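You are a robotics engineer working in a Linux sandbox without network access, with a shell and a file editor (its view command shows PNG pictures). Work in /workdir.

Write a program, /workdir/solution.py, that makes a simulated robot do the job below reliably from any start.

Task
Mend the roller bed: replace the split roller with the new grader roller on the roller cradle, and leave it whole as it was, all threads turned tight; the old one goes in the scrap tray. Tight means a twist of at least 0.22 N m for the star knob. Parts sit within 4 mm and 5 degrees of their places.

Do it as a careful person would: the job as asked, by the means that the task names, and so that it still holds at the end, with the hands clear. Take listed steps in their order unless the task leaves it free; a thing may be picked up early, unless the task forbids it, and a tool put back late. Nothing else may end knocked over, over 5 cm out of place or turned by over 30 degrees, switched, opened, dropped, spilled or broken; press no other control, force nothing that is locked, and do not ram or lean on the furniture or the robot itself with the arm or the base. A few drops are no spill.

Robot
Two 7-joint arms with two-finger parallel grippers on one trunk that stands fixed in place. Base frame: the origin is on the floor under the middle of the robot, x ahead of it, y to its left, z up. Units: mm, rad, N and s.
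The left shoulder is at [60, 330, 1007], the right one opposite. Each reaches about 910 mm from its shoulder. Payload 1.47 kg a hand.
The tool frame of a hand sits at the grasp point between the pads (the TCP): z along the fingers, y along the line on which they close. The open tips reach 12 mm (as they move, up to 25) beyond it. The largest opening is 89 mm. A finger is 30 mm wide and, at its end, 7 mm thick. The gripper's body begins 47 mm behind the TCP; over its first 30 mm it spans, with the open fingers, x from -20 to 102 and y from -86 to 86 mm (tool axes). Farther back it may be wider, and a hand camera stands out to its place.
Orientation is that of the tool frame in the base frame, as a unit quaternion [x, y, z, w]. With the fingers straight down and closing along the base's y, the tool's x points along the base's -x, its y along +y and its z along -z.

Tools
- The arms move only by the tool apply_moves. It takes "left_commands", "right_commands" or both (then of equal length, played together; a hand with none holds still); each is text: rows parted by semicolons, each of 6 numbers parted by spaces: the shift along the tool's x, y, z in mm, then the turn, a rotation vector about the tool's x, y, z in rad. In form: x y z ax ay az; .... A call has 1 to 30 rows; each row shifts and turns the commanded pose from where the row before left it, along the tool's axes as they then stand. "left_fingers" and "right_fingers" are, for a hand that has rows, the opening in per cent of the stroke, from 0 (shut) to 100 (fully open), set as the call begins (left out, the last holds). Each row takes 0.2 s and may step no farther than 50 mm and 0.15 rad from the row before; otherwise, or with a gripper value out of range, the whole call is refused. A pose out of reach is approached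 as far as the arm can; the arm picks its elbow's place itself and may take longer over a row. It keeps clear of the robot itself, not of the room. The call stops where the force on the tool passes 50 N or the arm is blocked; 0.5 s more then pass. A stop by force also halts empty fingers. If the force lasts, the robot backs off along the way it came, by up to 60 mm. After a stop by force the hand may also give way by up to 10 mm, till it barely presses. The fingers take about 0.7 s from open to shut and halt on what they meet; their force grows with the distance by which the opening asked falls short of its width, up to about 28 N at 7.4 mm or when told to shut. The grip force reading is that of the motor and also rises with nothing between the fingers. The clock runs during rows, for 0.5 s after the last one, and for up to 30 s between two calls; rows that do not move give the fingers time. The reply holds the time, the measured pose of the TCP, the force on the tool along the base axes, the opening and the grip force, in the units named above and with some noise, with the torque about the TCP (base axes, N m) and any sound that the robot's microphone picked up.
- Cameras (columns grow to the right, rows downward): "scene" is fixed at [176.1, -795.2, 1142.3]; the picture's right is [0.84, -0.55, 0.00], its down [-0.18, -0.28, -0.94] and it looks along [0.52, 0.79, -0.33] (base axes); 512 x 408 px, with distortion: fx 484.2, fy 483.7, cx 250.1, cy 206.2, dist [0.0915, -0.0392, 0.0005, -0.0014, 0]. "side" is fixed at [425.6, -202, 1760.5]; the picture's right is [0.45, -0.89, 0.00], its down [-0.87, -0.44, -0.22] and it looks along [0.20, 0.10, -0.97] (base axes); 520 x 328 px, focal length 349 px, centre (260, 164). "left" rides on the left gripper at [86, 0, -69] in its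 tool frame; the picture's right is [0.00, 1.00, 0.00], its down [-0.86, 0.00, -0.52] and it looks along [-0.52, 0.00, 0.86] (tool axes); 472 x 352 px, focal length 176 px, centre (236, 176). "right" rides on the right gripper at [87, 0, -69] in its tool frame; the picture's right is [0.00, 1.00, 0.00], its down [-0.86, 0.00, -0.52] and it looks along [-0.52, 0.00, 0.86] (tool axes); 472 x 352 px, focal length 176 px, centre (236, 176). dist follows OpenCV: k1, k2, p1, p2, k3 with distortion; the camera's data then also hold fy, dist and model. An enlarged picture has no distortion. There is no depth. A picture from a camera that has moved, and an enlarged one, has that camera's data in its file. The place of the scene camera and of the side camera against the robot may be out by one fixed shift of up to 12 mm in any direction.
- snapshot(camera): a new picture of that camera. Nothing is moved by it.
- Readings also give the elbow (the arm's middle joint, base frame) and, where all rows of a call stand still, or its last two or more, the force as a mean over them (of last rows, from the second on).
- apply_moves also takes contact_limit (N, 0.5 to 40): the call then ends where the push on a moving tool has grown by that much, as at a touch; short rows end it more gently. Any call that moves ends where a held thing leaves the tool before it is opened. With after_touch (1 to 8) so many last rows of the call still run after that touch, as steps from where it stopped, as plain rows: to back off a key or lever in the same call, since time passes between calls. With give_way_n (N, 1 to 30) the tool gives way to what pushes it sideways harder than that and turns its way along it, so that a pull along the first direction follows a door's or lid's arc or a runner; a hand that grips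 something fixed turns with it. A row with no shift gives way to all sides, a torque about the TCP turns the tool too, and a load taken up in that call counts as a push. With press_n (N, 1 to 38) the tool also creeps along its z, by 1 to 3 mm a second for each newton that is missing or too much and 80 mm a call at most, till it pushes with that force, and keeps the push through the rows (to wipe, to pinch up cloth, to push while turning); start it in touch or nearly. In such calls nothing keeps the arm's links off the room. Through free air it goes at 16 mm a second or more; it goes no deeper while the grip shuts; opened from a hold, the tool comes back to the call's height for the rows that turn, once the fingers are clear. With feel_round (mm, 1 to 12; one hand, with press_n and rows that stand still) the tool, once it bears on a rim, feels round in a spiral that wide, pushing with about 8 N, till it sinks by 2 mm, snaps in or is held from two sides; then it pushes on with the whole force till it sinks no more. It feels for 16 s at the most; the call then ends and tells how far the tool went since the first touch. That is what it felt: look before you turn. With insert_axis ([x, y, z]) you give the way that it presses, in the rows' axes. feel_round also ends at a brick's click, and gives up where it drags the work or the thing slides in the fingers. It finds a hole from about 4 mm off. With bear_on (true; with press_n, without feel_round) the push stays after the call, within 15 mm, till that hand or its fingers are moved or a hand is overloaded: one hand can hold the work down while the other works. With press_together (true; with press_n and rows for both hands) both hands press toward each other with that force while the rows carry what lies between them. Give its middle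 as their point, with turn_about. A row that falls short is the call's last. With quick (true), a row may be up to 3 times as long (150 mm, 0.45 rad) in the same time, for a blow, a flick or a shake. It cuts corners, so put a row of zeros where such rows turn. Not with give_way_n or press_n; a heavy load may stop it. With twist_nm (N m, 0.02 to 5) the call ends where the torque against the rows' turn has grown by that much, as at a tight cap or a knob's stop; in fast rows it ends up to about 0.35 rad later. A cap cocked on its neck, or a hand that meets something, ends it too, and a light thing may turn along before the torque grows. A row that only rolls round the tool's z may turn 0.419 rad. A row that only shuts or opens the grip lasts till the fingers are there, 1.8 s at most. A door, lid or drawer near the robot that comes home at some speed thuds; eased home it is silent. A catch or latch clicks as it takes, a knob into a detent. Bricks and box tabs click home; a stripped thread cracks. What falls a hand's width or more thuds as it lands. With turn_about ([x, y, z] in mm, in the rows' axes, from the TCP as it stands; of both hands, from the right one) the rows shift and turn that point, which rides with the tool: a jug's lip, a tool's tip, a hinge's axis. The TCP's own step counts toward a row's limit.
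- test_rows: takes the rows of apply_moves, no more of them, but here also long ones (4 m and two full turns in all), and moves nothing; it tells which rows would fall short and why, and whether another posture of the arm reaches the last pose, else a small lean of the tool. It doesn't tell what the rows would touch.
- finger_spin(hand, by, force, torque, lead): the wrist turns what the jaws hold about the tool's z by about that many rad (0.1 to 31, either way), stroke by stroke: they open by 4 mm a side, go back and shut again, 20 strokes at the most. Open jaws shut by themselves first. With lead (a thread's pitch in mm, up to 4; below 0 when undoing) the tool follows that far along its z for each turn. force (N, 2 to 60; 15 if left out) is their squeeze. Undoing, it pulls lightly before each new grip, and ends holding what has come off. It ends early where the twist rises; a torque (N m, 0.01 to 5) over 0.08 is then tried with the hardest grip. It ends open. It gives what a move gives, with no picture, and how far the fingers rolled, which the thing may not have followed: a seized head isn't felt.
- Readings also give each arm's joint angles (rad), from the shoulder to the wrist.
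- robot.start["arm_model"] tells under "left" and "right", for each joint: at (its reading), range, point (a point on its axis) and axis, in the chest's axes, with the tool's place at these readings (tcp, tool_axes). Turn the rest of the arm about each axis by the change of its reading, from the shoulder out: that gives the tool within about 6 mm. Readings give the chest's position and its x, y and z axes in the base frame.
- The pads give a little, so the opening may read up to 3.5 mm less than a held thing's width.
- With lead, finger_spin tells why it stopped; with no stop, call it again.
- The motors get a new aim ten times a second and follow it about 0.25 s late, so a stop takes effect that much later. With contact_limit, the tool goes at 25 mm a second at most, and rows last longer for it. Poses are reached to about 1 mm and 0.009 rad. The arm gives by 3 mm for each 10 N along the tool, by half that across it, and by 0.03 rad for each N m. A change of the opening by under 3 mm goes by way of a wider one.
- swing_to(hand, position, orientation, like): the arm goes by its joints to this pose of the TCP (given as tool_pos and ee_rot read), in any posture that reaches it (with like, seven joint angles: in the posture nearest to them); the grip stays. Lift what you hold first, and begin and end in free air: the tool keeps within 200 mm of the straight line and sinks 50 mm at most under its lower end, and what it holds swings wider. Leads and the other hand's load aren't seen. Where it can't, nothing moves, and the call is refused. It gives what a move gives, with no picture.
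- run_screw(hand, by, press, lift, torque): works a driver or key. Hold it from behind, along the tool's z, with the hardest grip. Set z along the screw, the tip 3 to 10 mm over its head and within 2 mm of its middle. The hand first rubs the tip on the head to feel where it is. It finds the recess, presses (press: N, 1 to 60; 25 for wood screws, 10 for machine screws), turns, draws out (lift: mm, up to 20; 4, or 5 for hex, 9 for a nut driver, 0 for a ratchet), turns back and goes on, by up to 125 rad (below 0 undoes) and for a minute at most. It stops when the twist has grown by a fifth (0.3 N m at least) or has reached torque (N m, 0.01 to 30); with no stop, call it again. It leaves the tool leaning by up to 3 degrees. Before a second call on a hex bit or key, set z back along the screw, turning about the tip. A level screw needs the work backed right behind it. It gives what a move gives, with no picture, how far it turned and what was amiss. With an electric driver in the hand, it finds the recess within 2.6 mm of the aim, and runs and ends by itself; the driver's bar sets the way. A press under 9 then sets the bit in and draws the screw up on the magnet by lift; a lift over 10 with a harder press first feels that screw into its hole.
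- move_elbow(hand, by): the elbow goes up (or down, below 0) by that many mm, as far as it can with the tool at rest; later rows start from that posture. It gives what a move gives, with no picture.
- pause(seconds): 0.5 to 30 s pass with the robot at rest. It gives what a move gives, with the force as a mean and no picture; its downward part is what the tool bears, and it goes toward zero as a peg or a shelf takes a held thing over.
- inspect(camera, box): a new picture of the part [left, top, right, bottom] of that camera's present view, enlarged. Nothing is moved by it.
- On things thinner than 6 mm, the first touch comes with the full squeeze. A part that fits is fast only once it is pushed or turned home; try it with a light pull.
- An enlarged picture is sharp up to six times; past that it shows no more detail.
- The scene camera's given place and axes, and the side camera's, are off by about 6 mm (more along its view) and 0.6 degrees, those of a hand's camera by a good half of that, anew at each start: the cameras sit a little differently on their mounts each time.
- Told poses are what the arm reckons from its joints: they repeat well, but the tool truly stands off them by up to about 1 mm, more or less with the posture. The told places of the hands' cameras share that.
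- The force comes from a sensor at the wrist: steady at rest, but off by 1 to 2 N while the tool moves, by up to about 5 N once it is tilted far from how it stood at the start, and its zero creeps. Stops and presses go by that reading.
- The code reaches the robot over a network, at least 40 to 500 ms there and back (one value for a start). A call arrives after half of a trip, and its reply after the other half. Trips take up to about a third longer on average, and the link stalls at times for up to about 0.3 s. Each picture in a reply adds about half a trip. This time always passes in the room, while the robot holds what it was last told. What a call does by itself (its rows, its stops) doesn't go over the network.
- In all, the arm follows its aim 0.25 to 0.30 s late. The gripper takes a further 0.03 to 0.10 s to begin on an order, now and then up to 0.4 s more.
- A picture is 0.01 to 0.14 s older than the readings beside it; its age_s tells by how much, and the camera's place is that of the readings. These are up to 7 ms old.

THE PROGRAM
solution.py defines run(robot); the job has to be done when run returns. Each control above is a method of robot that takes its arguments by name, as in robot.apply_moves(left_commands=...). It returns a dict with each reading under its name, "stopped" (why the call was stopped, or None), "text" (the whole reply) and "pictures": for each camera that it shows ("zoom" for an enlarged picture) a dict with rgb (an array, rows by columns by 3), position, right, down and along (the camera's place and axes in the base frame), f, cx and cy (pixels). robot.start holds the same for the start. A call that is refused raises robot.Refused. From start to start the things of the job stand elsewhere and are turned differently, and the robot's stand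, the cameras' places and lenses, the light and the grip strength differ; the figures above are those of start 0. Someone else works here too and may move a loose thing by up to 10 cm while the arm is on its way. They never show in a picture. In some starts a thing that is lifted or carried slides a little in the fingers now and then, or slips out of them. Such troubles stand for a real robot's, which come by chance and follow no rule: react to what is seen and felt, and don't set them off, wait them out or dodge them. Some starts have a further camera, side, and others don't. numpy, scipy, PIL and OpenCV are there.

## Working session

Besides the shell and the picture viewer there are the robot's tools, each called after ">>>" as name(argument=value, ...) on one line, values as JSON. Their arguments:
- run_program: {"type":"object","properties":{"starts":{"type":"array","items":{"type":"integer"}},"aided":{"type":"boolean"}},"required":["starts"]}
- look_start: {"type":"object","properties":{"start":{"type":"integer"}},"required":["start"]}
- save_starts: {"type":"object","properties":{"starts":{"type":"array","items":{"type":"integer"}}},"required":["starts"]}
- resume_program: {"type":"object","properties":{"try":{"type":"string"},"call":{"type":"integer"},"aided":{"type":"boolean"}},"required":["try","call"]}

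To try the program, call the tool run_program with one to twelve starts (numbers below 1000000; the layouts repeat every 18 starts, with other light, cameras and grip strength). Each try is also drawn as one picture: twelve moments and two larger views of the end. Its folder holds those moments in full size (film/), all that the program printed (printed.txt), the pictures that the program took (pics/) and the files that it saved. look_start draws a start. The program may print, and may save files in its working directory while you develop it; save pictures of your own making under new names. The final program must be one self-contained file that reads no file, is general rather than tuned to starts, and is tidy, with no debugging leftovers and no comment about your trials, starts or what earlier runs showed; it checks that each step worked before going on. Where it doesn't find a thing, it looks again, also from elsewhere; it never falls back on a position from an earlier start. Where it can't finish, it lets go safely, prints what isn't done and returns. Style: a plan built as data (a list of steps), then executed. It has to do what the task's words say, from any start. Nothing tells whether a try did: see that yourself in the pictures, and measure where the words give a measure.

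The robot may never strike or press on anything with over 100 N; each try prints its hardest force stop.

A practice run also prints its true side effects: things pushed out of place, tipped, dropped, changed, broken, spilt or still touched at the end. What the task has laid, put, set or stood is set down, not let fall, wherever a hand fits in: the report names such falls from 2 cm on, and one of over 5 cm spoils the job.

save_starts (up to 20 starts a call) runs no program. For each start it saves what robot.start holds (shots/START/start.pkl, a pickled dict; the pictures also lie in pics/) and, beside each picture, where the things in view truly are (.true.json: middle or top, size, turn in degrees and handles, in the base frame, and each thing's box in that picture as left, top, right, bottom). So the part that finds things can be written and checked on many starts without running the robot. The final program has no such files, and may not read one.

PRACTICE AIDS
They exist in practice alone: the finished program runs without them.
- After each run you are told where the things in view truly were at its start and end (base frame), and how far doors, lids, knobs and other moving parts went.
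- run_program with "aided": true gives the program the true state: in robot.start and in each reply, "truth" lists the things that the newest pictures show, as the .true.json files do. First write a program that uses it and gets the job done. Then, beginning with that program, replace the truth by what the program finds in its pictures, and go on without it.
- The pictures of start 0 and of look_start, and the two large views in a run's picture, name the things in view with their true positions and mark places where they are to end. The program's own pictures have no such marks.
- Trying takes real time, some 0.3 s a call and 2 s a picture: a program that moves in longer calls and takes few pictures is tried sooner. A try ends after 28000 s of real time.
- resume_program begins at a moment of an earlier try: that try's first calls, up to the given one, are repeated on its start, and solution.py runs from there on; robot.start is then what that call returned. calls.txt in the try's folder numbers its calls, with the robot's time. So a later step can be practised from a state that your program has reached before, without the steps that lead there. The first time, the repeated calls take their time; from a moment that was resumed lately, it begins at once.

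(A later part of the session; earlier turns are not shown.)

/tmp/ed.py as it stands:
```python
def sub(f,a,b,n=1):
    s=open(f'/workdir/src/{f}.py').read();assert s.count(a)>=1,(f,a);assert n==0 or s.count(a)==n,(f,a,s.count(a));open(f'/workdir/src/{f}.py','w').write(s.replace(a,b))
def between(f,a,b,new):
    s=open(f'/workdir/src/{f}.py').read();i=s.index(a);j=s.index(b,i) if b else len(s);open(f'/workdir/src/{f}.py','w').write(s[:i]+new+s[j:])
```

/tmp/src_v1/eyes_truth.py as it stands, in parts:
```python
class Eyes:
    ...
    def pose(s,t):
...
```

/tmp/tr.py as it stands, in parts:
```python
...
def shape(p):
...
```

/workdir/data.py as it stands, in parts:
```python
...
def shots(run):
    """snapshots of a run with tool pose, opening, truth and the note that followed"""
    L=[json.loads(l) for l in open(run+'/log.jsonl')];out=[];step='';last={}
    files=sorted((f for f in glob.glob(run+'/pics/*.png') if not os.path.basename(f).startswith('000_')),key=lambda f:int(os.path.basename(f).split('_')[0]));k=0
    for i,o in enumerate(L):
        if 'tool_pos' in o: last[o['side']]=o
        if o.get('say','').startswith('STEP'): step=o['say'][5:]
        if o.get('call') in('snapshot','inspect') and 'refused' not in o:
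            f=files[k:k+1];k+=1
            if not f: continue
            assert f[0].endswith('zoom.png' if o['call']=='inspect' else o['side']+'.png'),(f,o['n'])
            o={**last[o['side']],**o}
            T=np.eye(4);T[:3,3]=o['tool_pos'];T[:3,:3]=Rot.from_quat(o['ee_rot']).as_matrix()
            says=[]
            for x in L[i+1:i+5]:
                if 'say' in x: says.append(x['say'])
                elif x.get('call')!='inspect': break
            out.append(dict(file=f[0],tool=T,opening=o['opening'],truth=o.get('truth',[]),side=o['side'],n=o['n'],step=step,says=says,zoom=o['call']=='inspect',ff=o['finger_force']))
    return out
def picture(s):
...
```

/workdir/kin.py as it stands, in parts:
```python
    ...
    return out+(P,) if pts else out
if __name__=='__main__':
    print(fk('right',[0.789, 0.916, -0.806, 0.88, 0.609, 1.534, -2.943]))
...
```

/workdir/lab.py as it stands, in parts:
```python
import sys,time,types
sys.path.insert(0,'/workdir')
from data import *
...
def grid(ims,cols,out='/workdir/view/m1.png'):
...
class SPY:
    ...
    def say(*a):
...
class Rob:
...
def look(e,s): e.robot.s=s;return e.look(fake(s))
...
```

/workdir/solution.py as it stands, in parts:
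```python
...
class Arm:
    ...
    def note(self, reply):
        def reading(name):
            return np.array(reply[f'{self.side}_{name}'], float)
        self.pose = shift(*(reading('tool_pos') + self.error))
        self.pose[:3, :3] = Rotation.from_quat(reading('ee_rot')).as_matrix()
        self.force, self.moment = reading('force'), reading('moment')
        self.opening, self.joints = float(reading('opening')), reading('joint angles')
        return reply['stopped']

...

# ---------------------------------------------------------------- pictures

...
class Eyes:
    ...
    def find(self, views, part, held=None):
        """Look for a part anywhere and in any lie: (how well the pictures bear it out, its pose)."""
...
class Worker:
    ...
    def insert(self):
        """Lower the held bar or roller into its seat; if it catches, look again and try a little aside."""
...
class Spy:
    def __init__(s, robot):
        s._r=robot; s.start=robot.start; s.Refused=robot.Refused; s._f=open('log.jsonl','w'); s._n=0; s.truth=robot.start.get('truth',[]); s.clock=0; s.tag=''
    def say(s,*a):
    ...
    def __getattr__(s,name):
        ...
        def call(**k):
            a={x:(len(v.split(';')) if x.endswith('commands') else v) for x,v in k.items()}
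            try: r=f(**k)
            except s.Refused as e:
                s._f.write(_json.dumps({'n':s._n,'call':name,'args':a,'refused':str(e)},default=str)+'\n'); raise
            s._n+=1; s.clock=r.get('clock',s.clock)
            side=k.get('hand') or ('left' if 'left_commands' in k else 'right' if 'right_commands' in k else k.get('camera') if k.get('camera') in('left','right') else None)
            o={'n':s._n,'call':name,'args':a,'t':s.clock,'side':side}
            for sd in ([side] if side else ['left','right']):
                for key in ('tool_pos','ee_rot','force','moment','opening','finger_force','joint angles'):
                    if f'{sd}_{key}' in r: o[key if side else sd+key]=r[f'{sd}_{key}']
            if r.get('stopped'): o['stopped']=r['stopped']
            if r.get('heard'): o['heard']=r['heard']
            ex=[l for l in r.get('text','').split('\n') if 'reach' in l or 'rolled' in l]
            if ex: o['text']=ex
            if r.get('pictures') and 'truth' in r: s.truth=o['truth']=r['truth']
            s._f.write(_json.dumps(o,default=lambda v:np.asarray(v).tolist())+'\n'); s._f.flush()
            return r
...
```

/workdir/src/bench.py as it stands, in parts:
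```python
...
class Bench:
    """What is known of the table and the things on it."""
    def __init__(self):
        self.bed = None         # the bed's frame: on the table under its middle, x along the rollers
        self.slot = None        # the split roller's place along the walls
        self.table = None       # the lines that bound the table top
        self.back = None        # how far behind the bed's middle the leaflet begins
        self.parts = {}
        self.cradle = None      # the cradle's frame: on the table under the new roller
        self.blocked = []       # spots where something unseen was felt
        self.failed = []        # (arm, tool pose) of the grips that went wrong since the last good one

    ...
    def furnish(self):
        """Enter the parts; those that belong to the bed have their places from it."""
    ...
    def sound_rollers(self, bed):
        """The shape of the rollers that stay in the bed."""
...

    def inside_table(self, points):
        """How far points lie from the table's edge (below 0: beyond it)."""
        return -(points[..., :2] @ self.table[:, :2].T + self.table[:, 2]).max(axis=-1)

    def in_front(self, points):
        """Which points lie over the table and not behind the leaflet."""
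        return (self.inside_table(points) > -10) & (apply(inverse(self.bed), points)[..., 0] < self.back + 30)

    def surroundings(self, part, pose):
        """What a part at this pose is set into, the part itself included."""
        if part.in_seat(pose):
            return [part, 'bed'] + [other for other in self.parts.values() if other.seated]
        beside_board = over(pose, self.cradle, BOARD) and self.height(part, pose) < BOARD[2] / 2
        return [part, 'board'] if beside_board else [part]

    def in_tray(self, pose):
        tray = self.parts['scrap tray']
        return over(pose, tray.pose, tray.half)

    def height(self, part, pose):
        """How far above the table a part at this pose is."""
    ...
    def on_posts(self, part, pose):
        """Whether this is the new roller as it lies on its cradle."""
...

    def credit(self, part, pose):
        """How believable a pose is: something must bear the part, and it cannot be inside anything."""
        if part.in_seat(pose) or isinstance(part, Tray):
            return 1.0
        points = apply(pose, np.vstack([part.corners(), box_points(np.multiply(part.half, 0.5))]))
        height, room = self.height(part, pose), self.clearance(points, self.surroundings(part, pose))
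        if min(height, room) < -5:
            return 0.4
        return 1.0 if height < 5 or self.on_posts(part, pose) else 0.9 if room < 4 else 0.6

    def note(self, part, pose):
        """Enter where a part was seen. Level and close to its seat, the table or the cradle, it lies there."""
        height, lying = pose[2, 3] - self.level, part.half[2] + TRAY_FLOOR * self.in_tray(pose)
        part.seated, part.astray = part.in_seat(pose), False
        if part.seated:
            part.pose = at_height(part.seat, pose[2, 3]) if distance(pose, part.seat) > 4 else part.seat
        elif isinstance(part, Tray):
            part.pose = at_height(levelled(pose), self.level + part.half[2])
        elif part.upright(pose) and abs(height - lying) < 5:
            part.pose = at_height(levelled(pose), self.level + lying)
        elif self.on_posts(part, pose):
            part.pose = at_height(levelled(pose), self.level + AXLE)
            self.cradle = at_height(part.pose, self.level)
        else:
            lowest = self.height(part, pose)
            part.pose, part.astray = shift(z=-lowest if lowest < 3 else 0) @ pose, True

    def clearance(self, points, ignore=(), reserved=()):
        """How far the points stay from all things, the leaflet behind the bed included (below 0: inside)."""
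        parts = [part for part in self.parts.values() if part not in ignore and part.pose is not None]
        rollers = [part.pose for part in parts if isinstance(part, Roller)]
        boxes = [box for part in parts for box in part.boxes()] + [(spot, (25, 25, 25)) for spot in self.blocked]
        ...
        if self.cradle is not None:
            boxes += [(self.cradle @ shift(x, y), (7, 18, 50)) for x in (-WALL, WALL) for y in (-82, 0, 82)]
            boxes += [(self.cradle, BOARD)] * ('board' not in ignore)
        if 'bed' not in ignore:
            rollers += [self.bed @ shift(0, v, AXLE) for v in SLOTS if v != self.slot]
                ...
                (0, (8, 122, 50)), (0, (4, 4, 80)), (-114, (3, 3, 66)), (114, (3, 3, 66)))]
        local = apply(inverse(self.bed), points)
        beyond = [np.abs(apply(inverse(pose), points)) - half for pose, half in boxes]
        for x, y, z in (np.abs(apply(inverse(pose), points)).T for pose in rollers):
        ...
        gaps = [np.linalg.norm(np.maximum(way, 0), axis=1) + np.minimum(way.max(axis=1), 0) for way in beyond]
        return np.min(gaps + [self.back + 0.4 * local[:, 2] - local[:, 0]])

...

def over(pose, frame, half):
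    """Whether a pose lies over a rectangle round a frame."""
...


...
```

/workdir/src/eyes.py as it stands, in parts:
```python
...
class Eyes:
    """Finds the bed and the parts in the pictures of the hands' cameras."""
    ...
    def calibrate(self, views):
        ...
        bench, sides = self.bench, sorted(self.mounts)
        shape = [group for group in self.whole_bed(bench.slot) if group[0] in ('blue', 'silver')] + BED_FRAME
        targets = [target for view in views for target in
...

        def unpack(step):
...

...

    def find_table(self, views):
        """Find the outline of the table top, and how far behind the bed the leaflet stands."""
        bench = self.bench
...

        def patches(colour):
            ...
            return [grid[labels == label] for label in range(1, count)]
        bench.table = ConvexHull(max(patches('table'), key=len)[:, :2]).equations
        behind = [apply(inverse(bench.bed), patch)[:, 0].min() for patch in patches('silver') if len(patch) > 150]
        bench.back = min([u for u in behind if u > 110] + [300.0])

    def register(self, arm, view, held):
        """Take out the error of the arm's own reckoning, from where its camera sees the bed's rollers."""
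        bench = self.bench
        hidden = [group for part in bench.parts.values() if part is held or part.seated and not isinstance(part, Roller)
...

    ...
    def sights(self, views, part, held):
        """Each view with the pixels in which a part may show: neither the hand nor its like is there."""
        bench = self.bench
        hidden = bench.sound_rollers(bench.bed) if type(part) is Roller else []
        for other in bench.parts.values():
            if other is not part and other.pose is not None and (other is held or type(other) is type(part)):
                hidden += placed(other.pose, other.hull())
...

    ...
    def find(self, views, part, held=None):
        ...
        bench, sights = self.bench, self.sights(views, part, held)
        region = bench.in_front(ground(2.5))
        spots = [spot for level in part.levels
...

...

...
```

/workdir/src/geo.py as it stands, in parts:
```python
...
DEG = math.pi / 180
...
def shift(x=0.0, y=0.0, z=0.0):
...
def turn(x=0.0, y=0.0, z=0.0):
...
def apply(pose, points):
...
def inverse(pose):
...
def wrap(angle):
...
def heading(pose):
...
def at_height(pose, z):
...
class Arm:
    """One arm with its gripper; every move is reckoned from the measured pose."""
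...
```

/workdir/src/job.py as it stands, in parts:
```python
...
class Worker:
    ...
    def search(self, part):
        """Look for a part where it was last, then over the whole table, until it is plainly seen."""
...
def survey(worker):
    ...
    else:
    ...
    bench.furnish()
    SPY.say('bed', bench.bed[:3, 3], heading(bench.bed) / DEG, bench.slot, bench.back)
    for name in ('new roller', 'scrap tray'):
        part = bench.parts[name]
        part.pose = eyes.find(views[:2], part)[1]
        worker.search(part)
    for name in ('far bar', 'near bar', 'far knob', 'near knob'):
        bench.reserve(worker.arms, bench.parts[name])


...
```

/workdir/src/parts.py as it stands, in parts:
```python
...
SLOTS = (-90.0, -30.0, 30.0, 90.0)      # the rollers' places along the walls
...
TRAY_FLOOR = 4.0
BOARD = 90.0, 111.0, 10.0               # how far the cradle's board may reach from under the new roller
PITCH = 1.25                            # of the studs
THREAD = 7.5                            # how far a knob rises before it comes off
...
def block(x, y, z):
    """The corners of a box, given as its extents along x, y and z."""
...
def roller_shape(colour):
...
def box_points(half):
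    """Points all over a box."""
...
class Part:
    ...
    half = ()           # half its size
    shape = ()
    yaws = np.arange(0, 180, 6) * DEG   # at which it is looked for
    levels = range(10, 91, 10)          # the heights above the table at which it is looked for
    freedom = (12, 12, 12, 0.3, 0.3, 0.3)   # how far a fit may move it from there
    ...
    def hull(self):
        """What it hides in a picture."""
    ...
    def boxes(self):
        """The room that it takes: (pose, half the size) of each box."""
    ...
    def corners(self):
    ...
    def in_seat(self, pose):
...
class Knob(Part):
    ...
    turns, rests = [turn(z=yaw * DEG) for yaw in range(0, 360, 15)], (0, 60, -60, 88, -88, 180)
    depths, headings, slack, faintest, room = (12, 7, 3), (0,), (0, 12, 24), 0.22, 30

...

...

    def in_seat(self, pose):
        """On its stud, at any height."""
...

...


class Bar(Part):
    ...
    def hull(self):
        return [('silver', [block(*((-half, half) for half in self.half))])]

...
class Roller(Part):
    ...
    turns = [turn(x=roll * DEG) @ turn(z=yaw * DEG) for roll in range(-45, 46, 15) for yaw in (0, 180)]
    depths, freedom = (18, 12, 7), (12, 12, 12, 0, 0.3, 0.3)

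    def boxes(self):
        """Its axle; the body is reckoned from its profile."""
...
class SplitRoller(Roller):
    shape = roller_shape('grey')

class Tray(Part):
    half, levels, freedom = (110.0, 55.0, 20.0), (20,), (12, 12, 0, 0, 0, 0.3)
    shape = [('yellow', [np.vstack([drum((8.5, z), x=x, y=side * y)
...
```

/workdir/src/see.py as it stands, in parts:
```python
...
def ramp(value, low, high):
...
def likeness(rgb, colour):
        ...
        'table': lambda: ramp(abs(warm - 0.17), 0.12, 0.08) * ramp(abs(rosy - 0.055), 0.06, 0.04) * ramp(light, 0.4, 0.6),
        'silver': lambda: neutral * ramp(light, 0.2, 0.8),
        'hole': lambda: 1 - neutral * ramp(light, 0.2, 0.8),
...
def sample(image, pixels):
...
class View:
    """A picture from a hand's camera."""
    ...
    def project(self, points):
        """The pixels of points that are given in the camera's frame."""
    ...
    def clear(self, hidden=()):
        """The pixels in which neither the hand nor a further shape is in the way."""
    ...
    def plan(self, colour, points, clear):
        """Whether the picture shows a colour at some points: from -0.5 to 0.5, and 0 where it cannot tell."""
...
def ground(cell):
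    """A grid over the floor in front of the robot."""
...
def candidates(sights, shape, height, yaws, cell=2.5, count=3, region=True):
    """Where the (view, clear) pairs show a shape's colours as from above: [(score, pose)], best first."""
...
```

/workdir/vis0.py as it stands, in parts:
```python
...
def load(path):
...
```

```bash
cd /workdir && cp solution.py /tmp/sol020.py && ls runs/020_start0 && cat > /tmp/replay.py <<'E'
"""replay.py SOLUTION RUN... : run the same program against the log, and save the inputs of find()"""
import sys,json,glob,os,pickle,time,numpy as np
sys.path.insert(0,'/workdir');os.chdir('/workdir')
from data import shots,picture
src=open(sys.argv[1]).read().replace("open('log.jsonl','w')","open('/dev/null','w')")
os.makedirs('/tmp/cases',exist_ok=True)
for r in sys.argv[2:]:
    st=int(r.split('start')[1]);L=[o for o in map(json.loads,open(r+'/log.jsonl')) if 'call' in o];S={s['n']:s for s in shots(r)}
    class Robot:
        class Refused(Exception): pass
        start=pickle.load(open(f'shots/{st}/start.pkl','rb'));k=0;truth=[]
        def __getattr__(s,name):
            def call(**a):
                o=L[s.k];s.k+=1;assert o['call']==name,(o,name)
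                if 'refused' in o: raise s.Refused(o['refused'])
                rep={'stopped':o.get('stopped'),'clock':o['t']};s.n=o['n']
                for key in ('tool_pos','ee_rot','force','moment','opening','finger_force','joint angles'):
                    for sd in ('left','right'):
                        if key in o and o['side']==sd: rep[f'{sd}_{key}']=o[key]
                        if sd+key in o: rep[f'{sd}_{key}']=o[sd+key]
                if name in('snapshot','inspect'):
                    rep['pictures']={('zoom' if name=='inspect' else a['camera']):picture(S[o['n']])};s.truth=(o.get('truth',[])+s.truth)[:60];s.fresh=o.get('truth',[])
                return rep
            return call
    G={};exec(compile(src,'sol','exec'),G);rob=Robot();find=G['Eyes'].find;t0=time.time()
    def hook(self,views,part,held=None):
        b=self.bench
        if rob.n>60:
            state=dict(bench={k:v for k,v in vars(b).items() if k not in('parts','failed')},parts={n:dict(vars(p)) for n,p in b.parts.items()},name=part.name,held=held and held.name,
                views=[{**vars(v),'rgb':np.round(v.rgb*100).astype(np.uint16)} for v in views],truth=rob.truth,start=st,n=rob.n,run=r)
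        out=find(self,views,part,held)
        if rob.n>60: state['was']=out;pickle.dump(state,open('/tmp/cases/%s_%04d.pkl'%(os.path.basename(r),rob.n),'wb'))
        return out
    G['Eyes'].find=hook
    try: G['run'](rob)
    except AssertionError as e: print('diverged',str(e)[:200])
    print(r,rob.k,len(L),'%.0f s'%(time.time()-t0),flush=True)
E
export OMP_NUM_THREADS=1 OPENBLAS_NUM_THREADS=1; (python /tmp/replay.py /tmp/sol020.py runs/020_start{0,1,2,4,5,6} > /tmp/r1.txt 2>&1 &  python /tmp/replay.py /tmp/sol020.py runs/020_start{7,9,11,12,14,15} > /tmp/r2.txt 2>&1 & sleep 240; cat /tmp/r1.txt /tmp/r2.txt | grep -v "DROP\|Setback\|Stopped"); df -h /tmp | tail -1
```

```text
calls.txt
film
film.png
log.jsonl
pics
printed.txt
solution.py
runs/020_start0 299 299 52 s
runs/020_start1 515 515 142 s
runs/020_start7 573 573 63 s
runs/020_start9 666 666 161 s
/dev/vda        252G  3.0G   79G   4% /
```

```bash
cd /workdir && cat > /tmp/cr.py <<'E'
import os;os.chdir('/workdir');exec(open('lab.py').read())
ims=[]
for r in sorted(glob.glob('runs/020_*'))+sorted(glob.glob('runs/018_*')):
    S=shots(r);e=Eyes(Rob(),Bench());V=[look(e,s) for s in S[:12]]
    k=[i for i,s in enumerate(S) if s['says'] and s['says'][0].startswith('find new roller 3')][0]
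    V=[look(e,s) for s in S[k-3:k+1]]
    t=S[k]['says'][0];p=json.loads(t[t.index('['):t.index(']')+1]);yaw=float(t.split()[-1])*DEG
    if abs(wrap(yaw))>math.pi/2: yaw+=math.pi
    F=shift(p[0],p[1],740)@turn(z=yaw)
    g=np.stack(np.meshgrid(np.arange(120,-121,-1.5),np.arange(140,-141,-1.5),10.,indexing='ij'),-1)[:,:,0]
    v=V[0];px=v.project(apply(inverse(v.camera)@F,g));rgb=sample(v.rgb,px)
    red,green,blue=np.moveaxis(rgb,-1,0)+6;warm=(red-blue)/(red+blue)
    ims.append(np.clip(rgb,0,255).astype(np.uint8)[...,::-1]);ims.append(cv2.cvtColor(np.clip((warm-.1)*1000,0,255).astype(np.uint8),cv2.COLOR_GRAY2BGR))
grid(ims,8)
E
python /tmp/cr.py
```

```text
(no output)
```

View /workdir/view/m1.png

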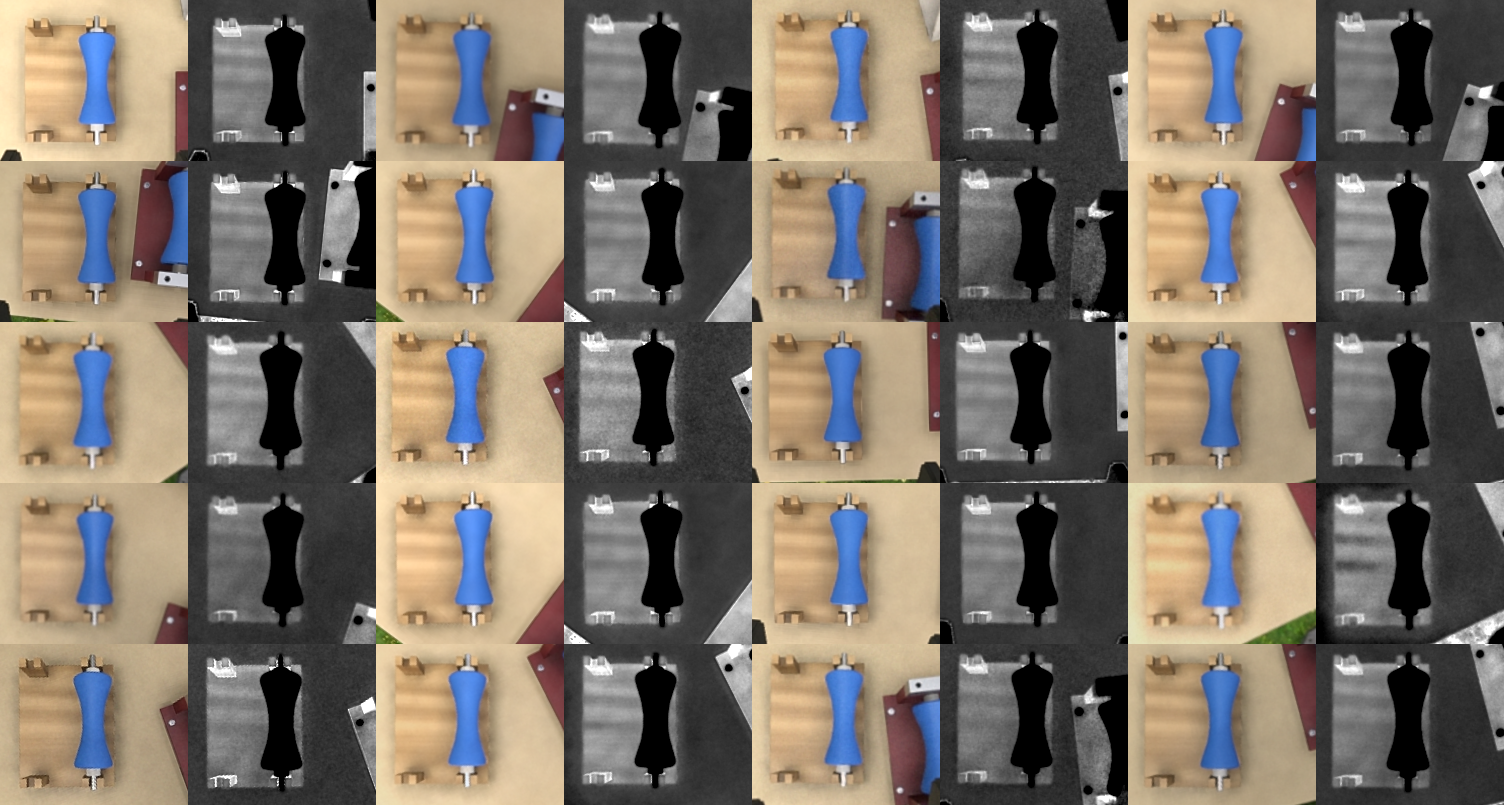

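```bash
cd /workdir && sleep 200; cat /tmp/r1.txt /tmp/r2.txt | grep -v "DROP\|Setback\|Stopped"; ls /tmp/cases | wc -l; python - <<'E'
import pickle,glob
c=pickle.load(open(sorted(glob.glob('/tmp/cases/020_start2_*'))[-2],'rb'));print(c['truth'][:9])
E
```

```text
runs/020_start0 299 299 52 s
runs/020_start1 515 515 142 s
runs/020_start2 332 332 92 s
runs/020_start4 544 544 148 s
runs/020_start7 573 573 63 s
runs/020_start9 666 666 161 s
runs/020_start11 432 432 128 s
The roller bed is mended.
runs/020_start12 518 518 49 s
runs/020_start14 204 204 77 s
162
[{'name': 'grader roller', 'centre': [670.0, 141.0, 785.0], 'size': [50.0, 176.0, 50.0], 'yaw': -90.0, 'tilt': 11, 'foot_top_z': [756.0, 815.0]}, {'name': 'grader roller', 'centre': [670.0, 81.0, 785.0], 'size': [50.0, 176.0, 50.0], 'yaw': -90.0, 'tilt': 11, 'foot_top_z': [756.0, 815.0]}, {'name': 'grader roller', 'centre': [705.0, 255.0, 785.0], 'size': [50.0, 176.0, 50.0], 'yaw': -88.0, 'tilt': 11, 'foot_top_z': [756.0, 815.0]}, {'name': 'grader roller', 'centre': [670.0, -40.0, 785.0], 'size': [50.0, 176.0, 50.0], 'yaw': -90.0, 'tilt': 0, 'foot_top_z': [760.0, 810.0]}, {'name': 'keeper bar', 'centre': [658.0, 422.0, 750.0], 'size': [250.0, 16.0, 20.0], 'yaw': 0.0, 'tilt': 0, 'foot_top_z': [740.0, 760.0]}, {'name': 'keeper bar', 'centre': [773.0, 32.0, 796.0], 'size': [250.0, 16.0, 20.0], 'yaw': -14.0, 'tilt': 22, 'foot_top_z': [740.0, 852.0]}, {'name': 'star knob', 'centre': [606.0, 482.0, 752.0], 'size': [36.0, 36.0, 25.0], 'yaw': -101.0, 'tilt': 0, 'foot_top_z': [740.0, 765.0]}, {'name': 'star knob', 'centre': [749.0, 482.0, 752.0], 'size': [36.0, 36.0, 25.0], 'yaw': -60.0, 'tilt': 0, 'foot_top_z': [740.0, 765.0]}, {'name': 'split roller', 'centre': [669.0, 19.0, 785.0], 'size': [50.0, 176.0, 50.0], 'yaw': -90.0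, 'tilt': 11, 'foot_top_z': [756.0, 815.0]}]
```

```bash
cd /workdir && cat /tmp/r1.txt /tmp/r2.txt | grep -c "runs/"; python - <<'E'
exec(open('/tmp/ed.py').read())
sub('parts',"BOARD = 90.0, 111.0, 10.0               # how far the cradle's board may reach from under the new roller\n",
"BOARD = 90.0, 70.0, 10.0                # the extent of the cradle's board\nNEST = 41.0                             # its two places for a roller, either side of its middle\n")
sub('bench',"# the cradle's frame: on the table under the new roller","# the cradle's frame: on the table under its middle")
sub('bench',"for y in (-82, 0, 82)]","for y in (-NEST, NEST)]")
sub('bench',"""            self.cradle = at_height(part.pose, self.level)
""","")
sub('bench',"""        beside_board = over(pose, self.cradle, BOARD) and self.height(part, pose) < BOARD[2] / 2
        return [part, 'board'] if beside_board else [part]
""","""        return [part]
""")
sub('bench',"""            boxes += [(self.cradle, BOARD)] * ('board' not in ignore)
""","""            boxes.append((self.cradle, BOARD))
""")
sub('see',"""        'silver':""","""        'wood': lambda: ramp(warm, 0.2, 0.24) * ramp(blue / green, 0.88, 0.8),
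        'silver':""")
sub('eyes',"""    def register(self""",'''    def find_cradle(self, views, roller):
        """Find on which side of the new roller the cradle's board extends."""
        bench = self.bench

        def wood(cradle):
            points = apply(cradle, box_points(BOARD) * (0.7, 0.9, 0) + (0, 0, BOARD[2]))
            return sum(view.plan('wood', points[None], view.clear()).sum() for view in views)
        bench.cradle = max((at_height(roller.pose, bench.level) @ shift(0, y) for y in (-NEST, NEST)), key=wood)
        SPY.say('cradle', bench.cradle[:3, 3], [wood(at_height(roller.pose, bench.level) @ shift(0, y)) for y in (-NEST, NEST)])

    def register(self''')
sub('job',"""        worker.search(part)
    for name in ('far bar'""","""        worker.search(part)
    eyes.find_cradle(views, bench.parts['new roller'])
    for name in ('far bar'""")
E
cat > /tmp/cr2.py <<'E'
import os;os.chdir('/workdir');exec(open('lab.py').read())
for r in sorted(glob.glob('runs/020_*'))+sorted(glob.glob('runs/018_*'))+sorted(glob.glob('runs/017_*')):
    S=shots(r);e=Eyes(Rob(),Bench());V=[look(e,s) for s in S[:8]]
    s=[s for s in S if s['says'] and s['says'][0].startswith('find new roller 3')][0]
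    t=s['says'][0];p=json.loads(t[t.index('['):t.index(']')+1]);yaw=float(t.split()[-1])*DEG
    e.bench.bed=shift(0,0,740);R=Roller('x');R.pose=shift(*p)@turn(z=yaw)
    e.find_cradle(V,R);print(r[5:],np.round(e.bench.cradle[:2,3]-p[:2]),np.round(SPY.last[2]),end=' | ')
E
python /tmp/cr2.py
```

```text
10
020_start0 [-0. 41.] [-193.    8.] | 020_start1 [-9. 40.] [-247.   -3.] | 020_start11 [ 6. 41.] [  33. -203.] | 020_start12 [-13.  39.] [-228.  -16.] | 020_start14 [-4. 41.] [-357. -125.] | 020_start15 [-25.  33.] [-229.    5.] | 020_start2 [-2. 41.] [-275.  -35.] | 020_start4 [18. 37.] [  25. -199.] | 020_start5 [23. 34.] [  44. -238.] | 020_start6 [17. 37.] [  35. -205.] | 020_start7 [ 1. 41.] [-211.   -4.] | 020_start9 [11. 40.] [   2. -221.] | 018_start13 [-13.  39.] [-158.   33.] | 018_start15 [-25.  33.] [-229.   14.] | 018_start16 [-3. 41.] [-185.  -12.] | 018_start17 [17. 37.] [  24. -236.] | 018_start3 [13. 39.] [  39. -178.] | 018_start4 [18. 37.] [  27. -193.] | 018_start8 [ 5. 41.] [ -50. -290.] | 018_start9 [11. 40.] [   0. -228.] | 017_start13 [-13.  39.] [-157.   32.] | Traceback (most recent call last):
  File "/tmp/cr2.py", line 4, in <module>
    s=[s for s in S if s['says'] and s['says'][0].startswith('find new roller 3')][0]
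      ~~~~~~~~~~~~~~~~~~~~~~~~~~~~~~~~~~~~~~~~~~~~~~~~~~~~~~~~~~~~~~~~~~~~~~~~~~~~^^^
IndexError: list index out of range
```

```bash
cd /workdir && cat > /tmp/cases.py <<'E'
import os;os.chdir('/workdir');exec(open('lab.py').read())
TN={Knob:'star knob',Bar:'keeper bar',Roller:'grader roller',SplitRoller:'split roller',Tray:'scrap tray'}
def load(f):
    c=pickle.load(open(f,'rb'));b=Bench();b.bed,b.slot=c['bench']['bed'],c['bench']['slot'];b.furnish()
    for k,v in c['bench'].items(): setattr(b,k,v)
    for n,d in c['parts'].items(): vars(b.parts[n]).update(d)
    if c['run'].split('/')[1]<'021': b.cradle=max((b.cradle@shift(0,y) for y in(-41,41)),key=lambda p:p[1,3])
    V=[]
    for d in c['views']:
        v=View.__new__(View);vars(v).update(d);v.rgb=d['rgb'].astype(np.float32)/100;V.append(v)
    p=b.parts[c['name']];others=[o.pose[:3,3] for o in b.parts.values() if o is not p and type(o) is type(p)]
    if type(p) is Roller: others=[(b.bed@shift(0,v,45))[:3,3] for v in SLOTS if v!=b.slot]
    T=[t for t in c['truth'] if t['name']==TN[type(p)] and all(np.linalg.norm(t['centre']-o)>9 for o in others)]
    return c,b,V,p,(T[0] if T else None)
def arms(c):
    class R: start=pickle.load(open(f"shots/{c['start']}/start.pkl",'rb'))
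    return [Arm(R,'left'),Arm(R,'right')]
def tilt(pose): return math.degrees(math.acos(np.clip(pose[2,2],-1,1)))
if __name__=='__main__':
    nv=int(sys.argv[1]);half=int(sys.argv[2])
    F=sorted(f for pat in sys.argv[4:] for f in glob.glob('/tmp/cases/'+pat+'*'));k=0
    for f in F:
        c,b,V,p,t=load(f)
        if len(V)!=nv or not any(w in p.name for w in sys.argv[3].split(',')) or t is None: continue
        k+=1
        if half>=0 and k%2!=half: continue
        t0=time.time();s,pose=Eyes(None,b).find(V,p,c['held'] and b.parts[c['held']]);ws,wp=c['was']
        e=lambda q:999 if q is None else np.linalg.norm(q[:3,3]-t['centre'])
        print(f[11:-4],p.name,np.round(apply(inverse(b.bed),t['centre'])).astype(int),t['tilt'],'| was %.2f e%.0f | now %.2f e%.0f t%.0f c%.1f %.0fs'%(ws,e(wp),s,e(pose),0 if pose is None else tilt(pose),0 if pose is None else b.credit(p,pose),time.time()-t0),'' if e(pose)<4 else 'XX',flush=True)
E
cat > /tmp/both.sh <<'E'
export OMP_NUM_THREADS=1 OPENBLAS_NUM_THREADS=1
n=$1; shift
(python /tmp/cases.py $n 0 "$@" > /tmp/c0.txt 2>&1 & python /tmp/cases.py $n 1 "$@" > /tmp/c1.txt 2>&1; wait); sort /tmp/c0.txt /tmp/c1.txt
E
sleep 100; cat /tmp/r1.txt /tmp/r2.txt | grep -c "runs/"; sh /tmp/both.sh 3 bar,roller 020
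```

```text
12
020_start0_0251 far bar [  33 -189   10] 180 | was 0.93 e1 | now 0.93 e1 t1 c1.0 4s 
020_start0_0297 split roller [  -5 -267   25] 161 | was 0.67 e1 | now 0.67 e1 t0 c1.0 4s 
020_start11_0315 near bar [ -17 -180   10] 0 | was 0.93 e1 | now 0.93 e1 t1 c1.0 4s 
020_start11_0386 split roller [ -52 -203   34] 15 | was 0.28 e1 | now 0.28 e1 t3 c0.4 4s 
020_start11_0418 split roller [ -52 -203   34] 15 | was 0.09 e128 | now 0.08 e328 t8 c0.4 4s XX
020_start11_0430 split roller [ -52 -203   34] 15 | was 0.07 e510 | now 0.07 e511 t10 c0.4 4s XX
020_start12_0250 far bar [ 74 -55  62] 13 | was 0.53 e1 | now 0.53 e1 t12 c0.6 4s 
020_start15_0252 near bar [ -24 -310   48] 90 | was 0.82 e1 | now 0.82 e1 t88 c0.9 4s 
020_start15_0281 near bar [-20 356  22] 180 | was 0.55 e0 | now 0.55 e0 t1 c0.6 4s 
020_start15_0372 new roller [ 17 188  25] 51 | was 0.34 e0 | now 0.86 e0 t1 c1.0 4s 
020_start15_0401 new roller [ 17 188  25] 51 | was 0.33 e0 | now 0.83 e0 t0 c1.0 4s 
020_start1_0376 far bar [  35 -270    8] 90 | was 0.80 e1 | now 0.80 e1 t94 c1.0 4s 
020_start1_0401 far bar [ -32 -182   12] 160 | was 0.83 e1 | now 0.83 e1 t17 c1.0 4s 
020_start1_0468 new roller [ 58 140  27] 34 | was 0.33 e1 | now 0.83 e1 t3 c1.0 4s 
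020_start1_0482 new roller [ 58 140  27] 34 | was 0.33 e1 | now 0.83 e1 t3 c1.0 4s 
020_start1_0499 new roller [ 58 140  27] 34 | was 0.32 e1 | now 0.80 e1 t3 c1.0 4s 
020_start2_0246 far bar [103 -18  56] 22 | was 0.13 e66 | now 0.13 e66 t97 c0.4 4s XX
020_start2_0262 far bar [103 -18  56] 22 | was 0.24 e15 | now 0.29 e1 t22 c0.4 4s 
020_start2_0276 far bar [103 -18  56] 22 | was 0.19 e140 | now 0.19 e140 t29 c0.4 4s XX
020_start2_0290 far bar [103 -18  56] 22 | was 0.11 e50 | now 0.11 e50 t108 c0.4 4s XX
020_start2_0306 far bar [103 -18  56] 22 | was 0.21 e15 | now 0.21 e15 t56 c0.4 4s XX
020_start2_0326 far bar [103 -18  56] 22 | was 0.27 e89 | now 0.21 e218 t84 c0.4 4s XX
020_start4_0456 near bar [-78   0  60] 0 | was 0.58 e2 | now 0.58 e2 t6 c1.0 4s 
020_start4_0524 split roller [   1 -254   25] 8 | was 0.68 e2 | now 0.68 e2 t0 c1.0 4s 
020_start4_0542 split roller [  52 -265   25] 34 | was 0.66 e1 | now 0.66 e1 t1 c1.0 4s 
020_start5_0323 split roller [   8 -198   42] 36 | was 0.50 e1 | now 0.50 e1 t0 c0.9 4s 
020_start5_0348 split roller [   8 -198   42] 36 | was 0.47 e1 | now 0.47 e1 t0 c0.9 4s 
020_start5_0362 split roller [   8 -198   42] 36 | was 0.08 e96 | now 0.08 e89 t20 c0.4 4s XX
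020_start6_0433 far bar [ 96 -58  55] 91 | was 0.19 e153 | now 0.19 e154 t104 c0.4 4s XX
020_start6_0446 far bar [ 96 -58  55] 91 | was 0.40 e99 | now 0.38 e109 t95 c0.9 4s XX
020_start6_0462 far bar [ 96 -58  55] 91 | was 0.18 e141 | now 0.18 e142 t94 c0.4 4s XX
020_start6_0479 far bar [ 96 -58  55] 91 | was 0.18 e208 | now 0.17 e208 t83 c0.4 4s XX
020_start6_0498 far bar [ 96 -58  55] 91 | was 0.18 e135 | now 0.18 e135 t27 c0.4 4s XX
020_start6_0515 far bar [ 96 -58  55] 91 | was 0.24 e88 | now 0.24 e87 t88 c0.9 4s XX
020_start7_0264 far bar [109 -34  51] 20 | was 0.84 e1 | now 0.84 e1 t20 c1.0 4s 
020_start7_0309 split roller [   5 -175   25] 60 | was 0.72 e1 | now 0.72 e1 t1 c1.0 4s 
```

```bash
cd /workdir && cat > /tmp/lf.py <<'E'
import os;os.chdir('/workdir');exec(open('lab.py').read())
ims=[]
for r in sorted(glob.glob('runs/020_*'))+sorted(glob.glob('runs/018_*')):
    S=shots(r);e=Eyes(Rob(),Bench());V=[look(e,s) for s in S[:2]]
    g=ground(5)+(0,0,740)
    m=[(v.plan('silver',g,v.clear())>.1).astype(np.uint8)*255 for v in V]
    v=V[0];rgb=sample(v.rgb,v.project(apply(inverse(v.camera),g)))
    im=np.clip(rgb,0,255).astype(np.uint8)[...,::-1].copy();im[...,2]=np.where(m[0]>0,255,im[...,2]//2);im[...,1]=np.where(m[1]>0,255,im[...,1]//2);im[...,0]//=2
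    ims.append(im[::-1,::-1])
grid(ims,4)
E
python /tmp/lf.py
```

```text
(no output)
```

View /workdir/view/m1.png

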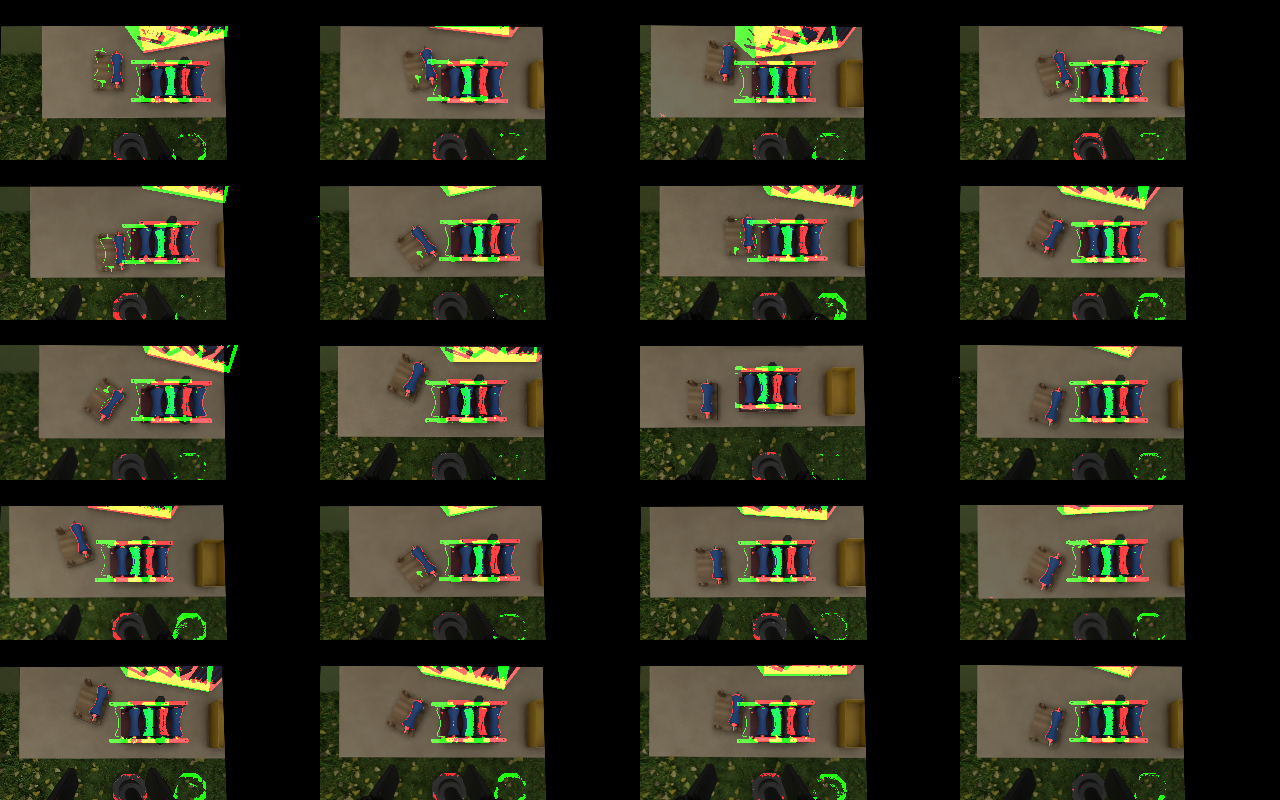

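```bash
cd /workdir && python - <<'E'
exec(open('/tmp/ed.py').read())
sub('bench',"""        self.table = None       # the lines that bound the table top
        self.back = None        # how far behind the bed's middle the leaflet begins
""","""        self.table = None       # the convex hull of the table top
        self.leaflet = None     # the convex hull of the leaflet and of the room behind it
""")
between('bench',"    def inside_table","    def in_tray",'''    def inside_table(self, points):
        """How far points lie from the table's edge (below 0: beyond it)."""
        return -outside(self.table, points[..., :2])

    def in_front(self, points):
        """Which points lie over the table and not behind the leaflet."""
        return (self.inside_table(points) > -10) & (outside(self.leaflet, points) > -30)

    def surroundings(self, part, pose):
        """What a part at this pose is set into, the part itself included."""
        if part.in_seat(pose):
            return [part, 'bed'] + [other for other in self.parts.values() if other.seated]
        return [part]

''')
between('bench',"    def credit","    def note",'''    def credit(self, part, pose):
        """How believable a pose is: something must bear the part, and it cannot be inside anything fixed."""
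        if part.in_seat(pose) or isinstance(part, Tray):
            return 1.0
        points, height = apply(pose, np.vstack([part.corners(), part.corners() / 2])), self.height(part, pose)
        if min(height, self.clearance(points, [part] + [other for other in self.parts.values() if not other.seated])) < -5:
            return 0.4
        if height < 5 or self.on_posts(part, pose):
            return 1.0
        return 0.9 if self.clearance(points, [part]) < 5 else 0.6

''')
sub('bench',"""        local = apply(inverse(self.bed), points)
        beyond""","""        beyond""")
sub('bench',"[self.back + 0.4 * local[:, 2] - local[:, 0]]","[outside(self.leaflet, points)]")
sub('bench','''def over(pose''','''def outside(hull, points):
    """About how far points lie outside a convex hull."""
    return (points @ hull.equations[:, :-1].T + hull.equations[:, -1]).max(axis=-1)


def over(pose''')
between('eyes',"        bench.table = ","    def find_cradle",'''        bench.table = ConvexHull(max(patches('table'), key=len)[:, :2])
        far_back = apply(bench.bed, block((330, 335), (-650, 650), (0,)))
        foot = max([patch for patch in patches('silver') if apply(inverse(bench.bed), patch)[:, 0].min() > 110]
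                   + [far_back], key=len)
        bench.leaflet = ConvexHull(np.vstack([foot + way for way in ((-20, 0, -50), (120, 0, 300), (500, 0, -50))]))

''')
sub('eyes',"Find the outline of the table top, and how far behind the bed the leaflet stands.","Find the outline of the table top, and the foot of the leaflet that leans back behind the bed.")
sub('eyes',"""        hidden = bench.sound_rollers(bench.bed) if type(part) is Roller else []
""","""        hidden = {'blue': bench.sound_rollers(bench.bed),
                  'pale': [('silver', [bench.leaflet.points[bench.leaflet.vertices]])]}.get(part.tone, [])
""")
sub('eyes',"type(other) is type(part))","other.tone == part.tone)")
sub('eyes',"region = bench.in_front(ground(2.5))","region = bench.in_front(ground(2.5) + (0, 0, bench.level))")
sub('parts',"    shape = ()\n","    shape = ()\n    tone = 'pale'       # things of one tone cannot be told apart where they overlap in a picture\n")
sub('parts',"depths, headings, slack, faintest, room = (12, 7, 3), (0,), (0, 12, 24), 0.22, 30","depths, headings, slack, faintest, room, tone = (12, 7, 3), (0,), (0, 12, 24), 0.22, 30, 'black'")
sub('parts',"depths, freedom = (18, 12, 7), (12, 12, 12, 0, 0.3, 0.3)","depths, freedom, tone = (18, 12, 7), (12, 12, 12, 0, 0.3, 0.3), 'blue'")
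sub('parts',"    shape = roller_shape('grey')","    shape, tone = roller_shape('grey'), 'pale'")
sub('parts',"half, levels, freedom = (110.0, 55.0, 20.0), (20,), (12, 12, 0, 0, 0, 0.3)","half, levels, freedom, tone = (110.0, 55.0, 20.0), (20,), (12, 12, 0, 0, 0, 0.3), 'yellow'")
sub('parts',"[('silver', [block(*((-half, half) for half in self.half))])]","[('silver', [box_points(self.half)])]")
sub('job',"bench.slot, bench.back)","bench.slot)")
s=open('/tmp/cases.py').read()
s=s.replace("    V=[]\n","""    if not isinstance(b.table,ConvexHull):
        S=shots(c['run']);e=Eyes(Rob(),b);e.find_table([look(e,s) for s in S[:2]])
    V=[]
""");open('/tmp/cases.py','w').write(s)
E
sh /tmp/both.sh 3 bar,roller 020_start2_ 020_start6_ 020_start11_03 020_start12 020_start7 020_start15_02 020_start1_03 020_start1_0401 020_start4 020_start5_03
```

```text
020_start11_0315 near bar [ -17 -180   10] 0 | was 0.93 e1 | now 0.93 e1 t1 c1.0 4s 
020_start11_0386 split roller [ -52 -203   34] 15 | was 0.28 e1 | now 0.67 e1 t3 c0.9 4s 
020_start12_0250 far bar [ 74 -55  62] 13 | was 0.53 e1 | now 0.80 e1 t12 c0.9 4s 
020_start15_0252 near bar [ -24 -310   48] 90 | was 0.82 e1 | now 0.82 e1 t88 c0.9 4s 
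020_start15_0281 near bar [-20 356  22] 180 | was 0.55 e0 | now 0.83 e0 t1 c0.9 4s 
020_start1_0376 far bar [  35 -270    8] 90 | was 0.80 e1 | now 0.80 e1 t94 c1.0 4s 
020_start1_0401 far bar [ -32 -182   12] 160 | was 0.83 e1 | now 0.83 e1 t17 c1.0 4s 
020_start2_0246 far bar [103 -18  56] 22 | was 0.13 e66 | now 0.78 e1 t22 c1.0 4s 
020_start2_0262 far bar [103 -18  56] 22 | was 0.24 e15 | now 0.76 e0 t22 c1.0 4s 
020_start2_0276 far bar [103 -18  56] 22 | was 0.19 e140 | now 0.53 e40 t98 c0.9 4s XX
020_start2_0290 far bar [103 -18  56] 22 | was 0.11 e50 | now 0.41 e38 t97 c0.9 4s XX
020_start2_0306 far bar [103 -18  56] 22 | was 0.21 e15 | now 0.76 e1 t22 c1.0 4s 
020_start2_0326 far bar [103 -18  56] 22 | was 0.27 e89 | now 0.78 e1 t22 c1.0 4s 
020_start4_0456 near bar [-78   0  60] 0 | was 0.58 e2 | now 0.58 e2 t6 c1.0 4s 
020_start4_0524 split roller [   1 -254   25] 8 | was 0.68 e2 | now 0.65 e2 t0 c1.0 4s 
020_start4_0542 split roller [  52 -265   25] 34 | was 0.66 e1 | now 0.65 e1 t0 c1.0 4s 
020_start5_0323 split roller [   8 -198   42] 36 | was 0.50 e1 | now 0.66 e1 t1 c0.9 5s 
020_start5_0348 split roller [   8 -198   42] 36 | was 0.47 e1 | now 0.69 e1 t1 c0.9 4s 
020_start5_0362 split roller [   8 -198   42] 36 | was 0.08 e96 | now 0.06 e247 t36 c0.4 4s XX
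020_start6_0433 far bar [ 96 -58  55] 91 | was 0.19 e153 | now 0.84 e1 t90 c1.0 4s 
020_start6_0446 far bar [ 96 -58  55] 91 | was 0.40 e99 | now 0.82 e1 t90 c1.0 4s 
020_start6_0462 far bar [ 96 -58  55] 91 | was 0.18 e141 | now 0.84 e1 t90 c1.0 4s 
020_start6_0479 far bar [ 96 -58  55] 91 | was 0.18 e208 | now 0.82 e15 t92 c1.0 4s XX
020_start6_0498 far bar [ 96 -58  55] 91 | was 0.18 e135 | now 0.88 e1 t89 c1.0 4s 
020_start6_0515 far bar [ 96 -58  55] 91 | was 0.24 e88 | now 0.85 e12 t92 c1.0 4s XX
020_start7_0264 far bar [109 -34  51] 20 | was 0.84 e1 | now 0.22 e49 t107 c0.4 4s XX
020_start7_0309 split roller [   5 -175   25] 60 | was 0.72 e1 | now 0.79 e1 t1 c1.0 4s 
```

```bash
cd /workdir && cat > /tmp/t8.py <<'E'
exec(open('/tmp/cases.py').read().split("if __name__")[0])
ims=[]
for name in sys.argv[1:]:
    c,b,V,p,t=load('/tmp/cases/'+name+'.pkl');e=Eyes(None,b);sights=e.sights(V,p,None)
    region=b.in_front(ground(2.5)+(0,0,b.level))
    spots=[s for l in p.levels for s in candidates(sights,p.shape[:1],b.level+l,p.yaws,region=region)]
    print(t);print([(round(s,2),np.round(q[:3,3]).tolist(),round(heading(q)/DEG)) for s,q in sorted(spots,key=lambda s:-s[0])[:8]])
    for v,cl in sights: ims.append((np.clip(v.rgb,0,255)*(0.45+0.55*cl[...,None])).astype(np.uint8)[...,::-1])
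grid(ims,3)
E
python /tmp/t8.py 020_start7_0264 020_start2_0276 020_start2_0290
```

```text
{'name': 'keeper bar', 'centre': [829.0, 117.0, 791.0], 'size': [250.0, 16.0, 20.0], 'yaw': -30.0, 'tilt': 20, 'foot_top_z': [740.0, 843.0]}
[(0.48, [790.0, 152.0, 790.0], 138), (0.48, [795.0, 140.0, 800.0], 138), (0.47, [760.0, 172.0, 800.0], 138), (0.46, [770.0, 162.0, 800.0], 138), (0.45, [790.0, 160.0, 780.0], 138), (0.44, [802.0, 142.0, 790.0], 138), (0.44, [808.0, 108.0, 830.0], 138), (0.43, [780.0, 162.0, 790.0], 138)]
{'name': 'keeper bar', 'centre': [773.0, 32.0, 796.0], 'size': [250.0, 16.0, 20.0], 'yaw': -14.0, 'tilt': 22, 'foot_top_z': [740.0, 852.0]}
[(0.55, [705.0, 50.0, 820.0], 150), (0.54, [688.0, 60.0, 820.0], 150), (0.51, [718.0, 42.0, 820.0], 150), (0.5, [705.0, 65.0, 800.0], 150), (0.5, [738.0, 28.0, 770.0], 174), (0.5, [718.0, 32.0, 830.0], 144), (0.5, [758.0, 25.0, 770.0], 174), (0.49, [768.0, 30.0, 800.0], 144)]
{'name': 'keeper bar', 'centre': [773.0, 32.0, 796.0], 'size': [250.0, 16.0, 20.0], 'yaw': -14.0, 'tilt': 22, 'foot_top_z': [740.0, 852.0]}
[(0.45, [740.0, 28.0, 820.0], 144), (0.45, [718.0, 32.0, 830.0], 144), (0.45, [758.0, 15.0, 820.0], 144), (0.44, [742.0, 15.0, 830.0], 144), (0.44, [702.0, 42.0, 830.0], 144), (0.43, [722.0, 40.0, 820.0], 144), (0.42, [745.0, 35.0, 810.0], 144), (0.42, [758.0, 25.0, 810.0], 144)]
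```

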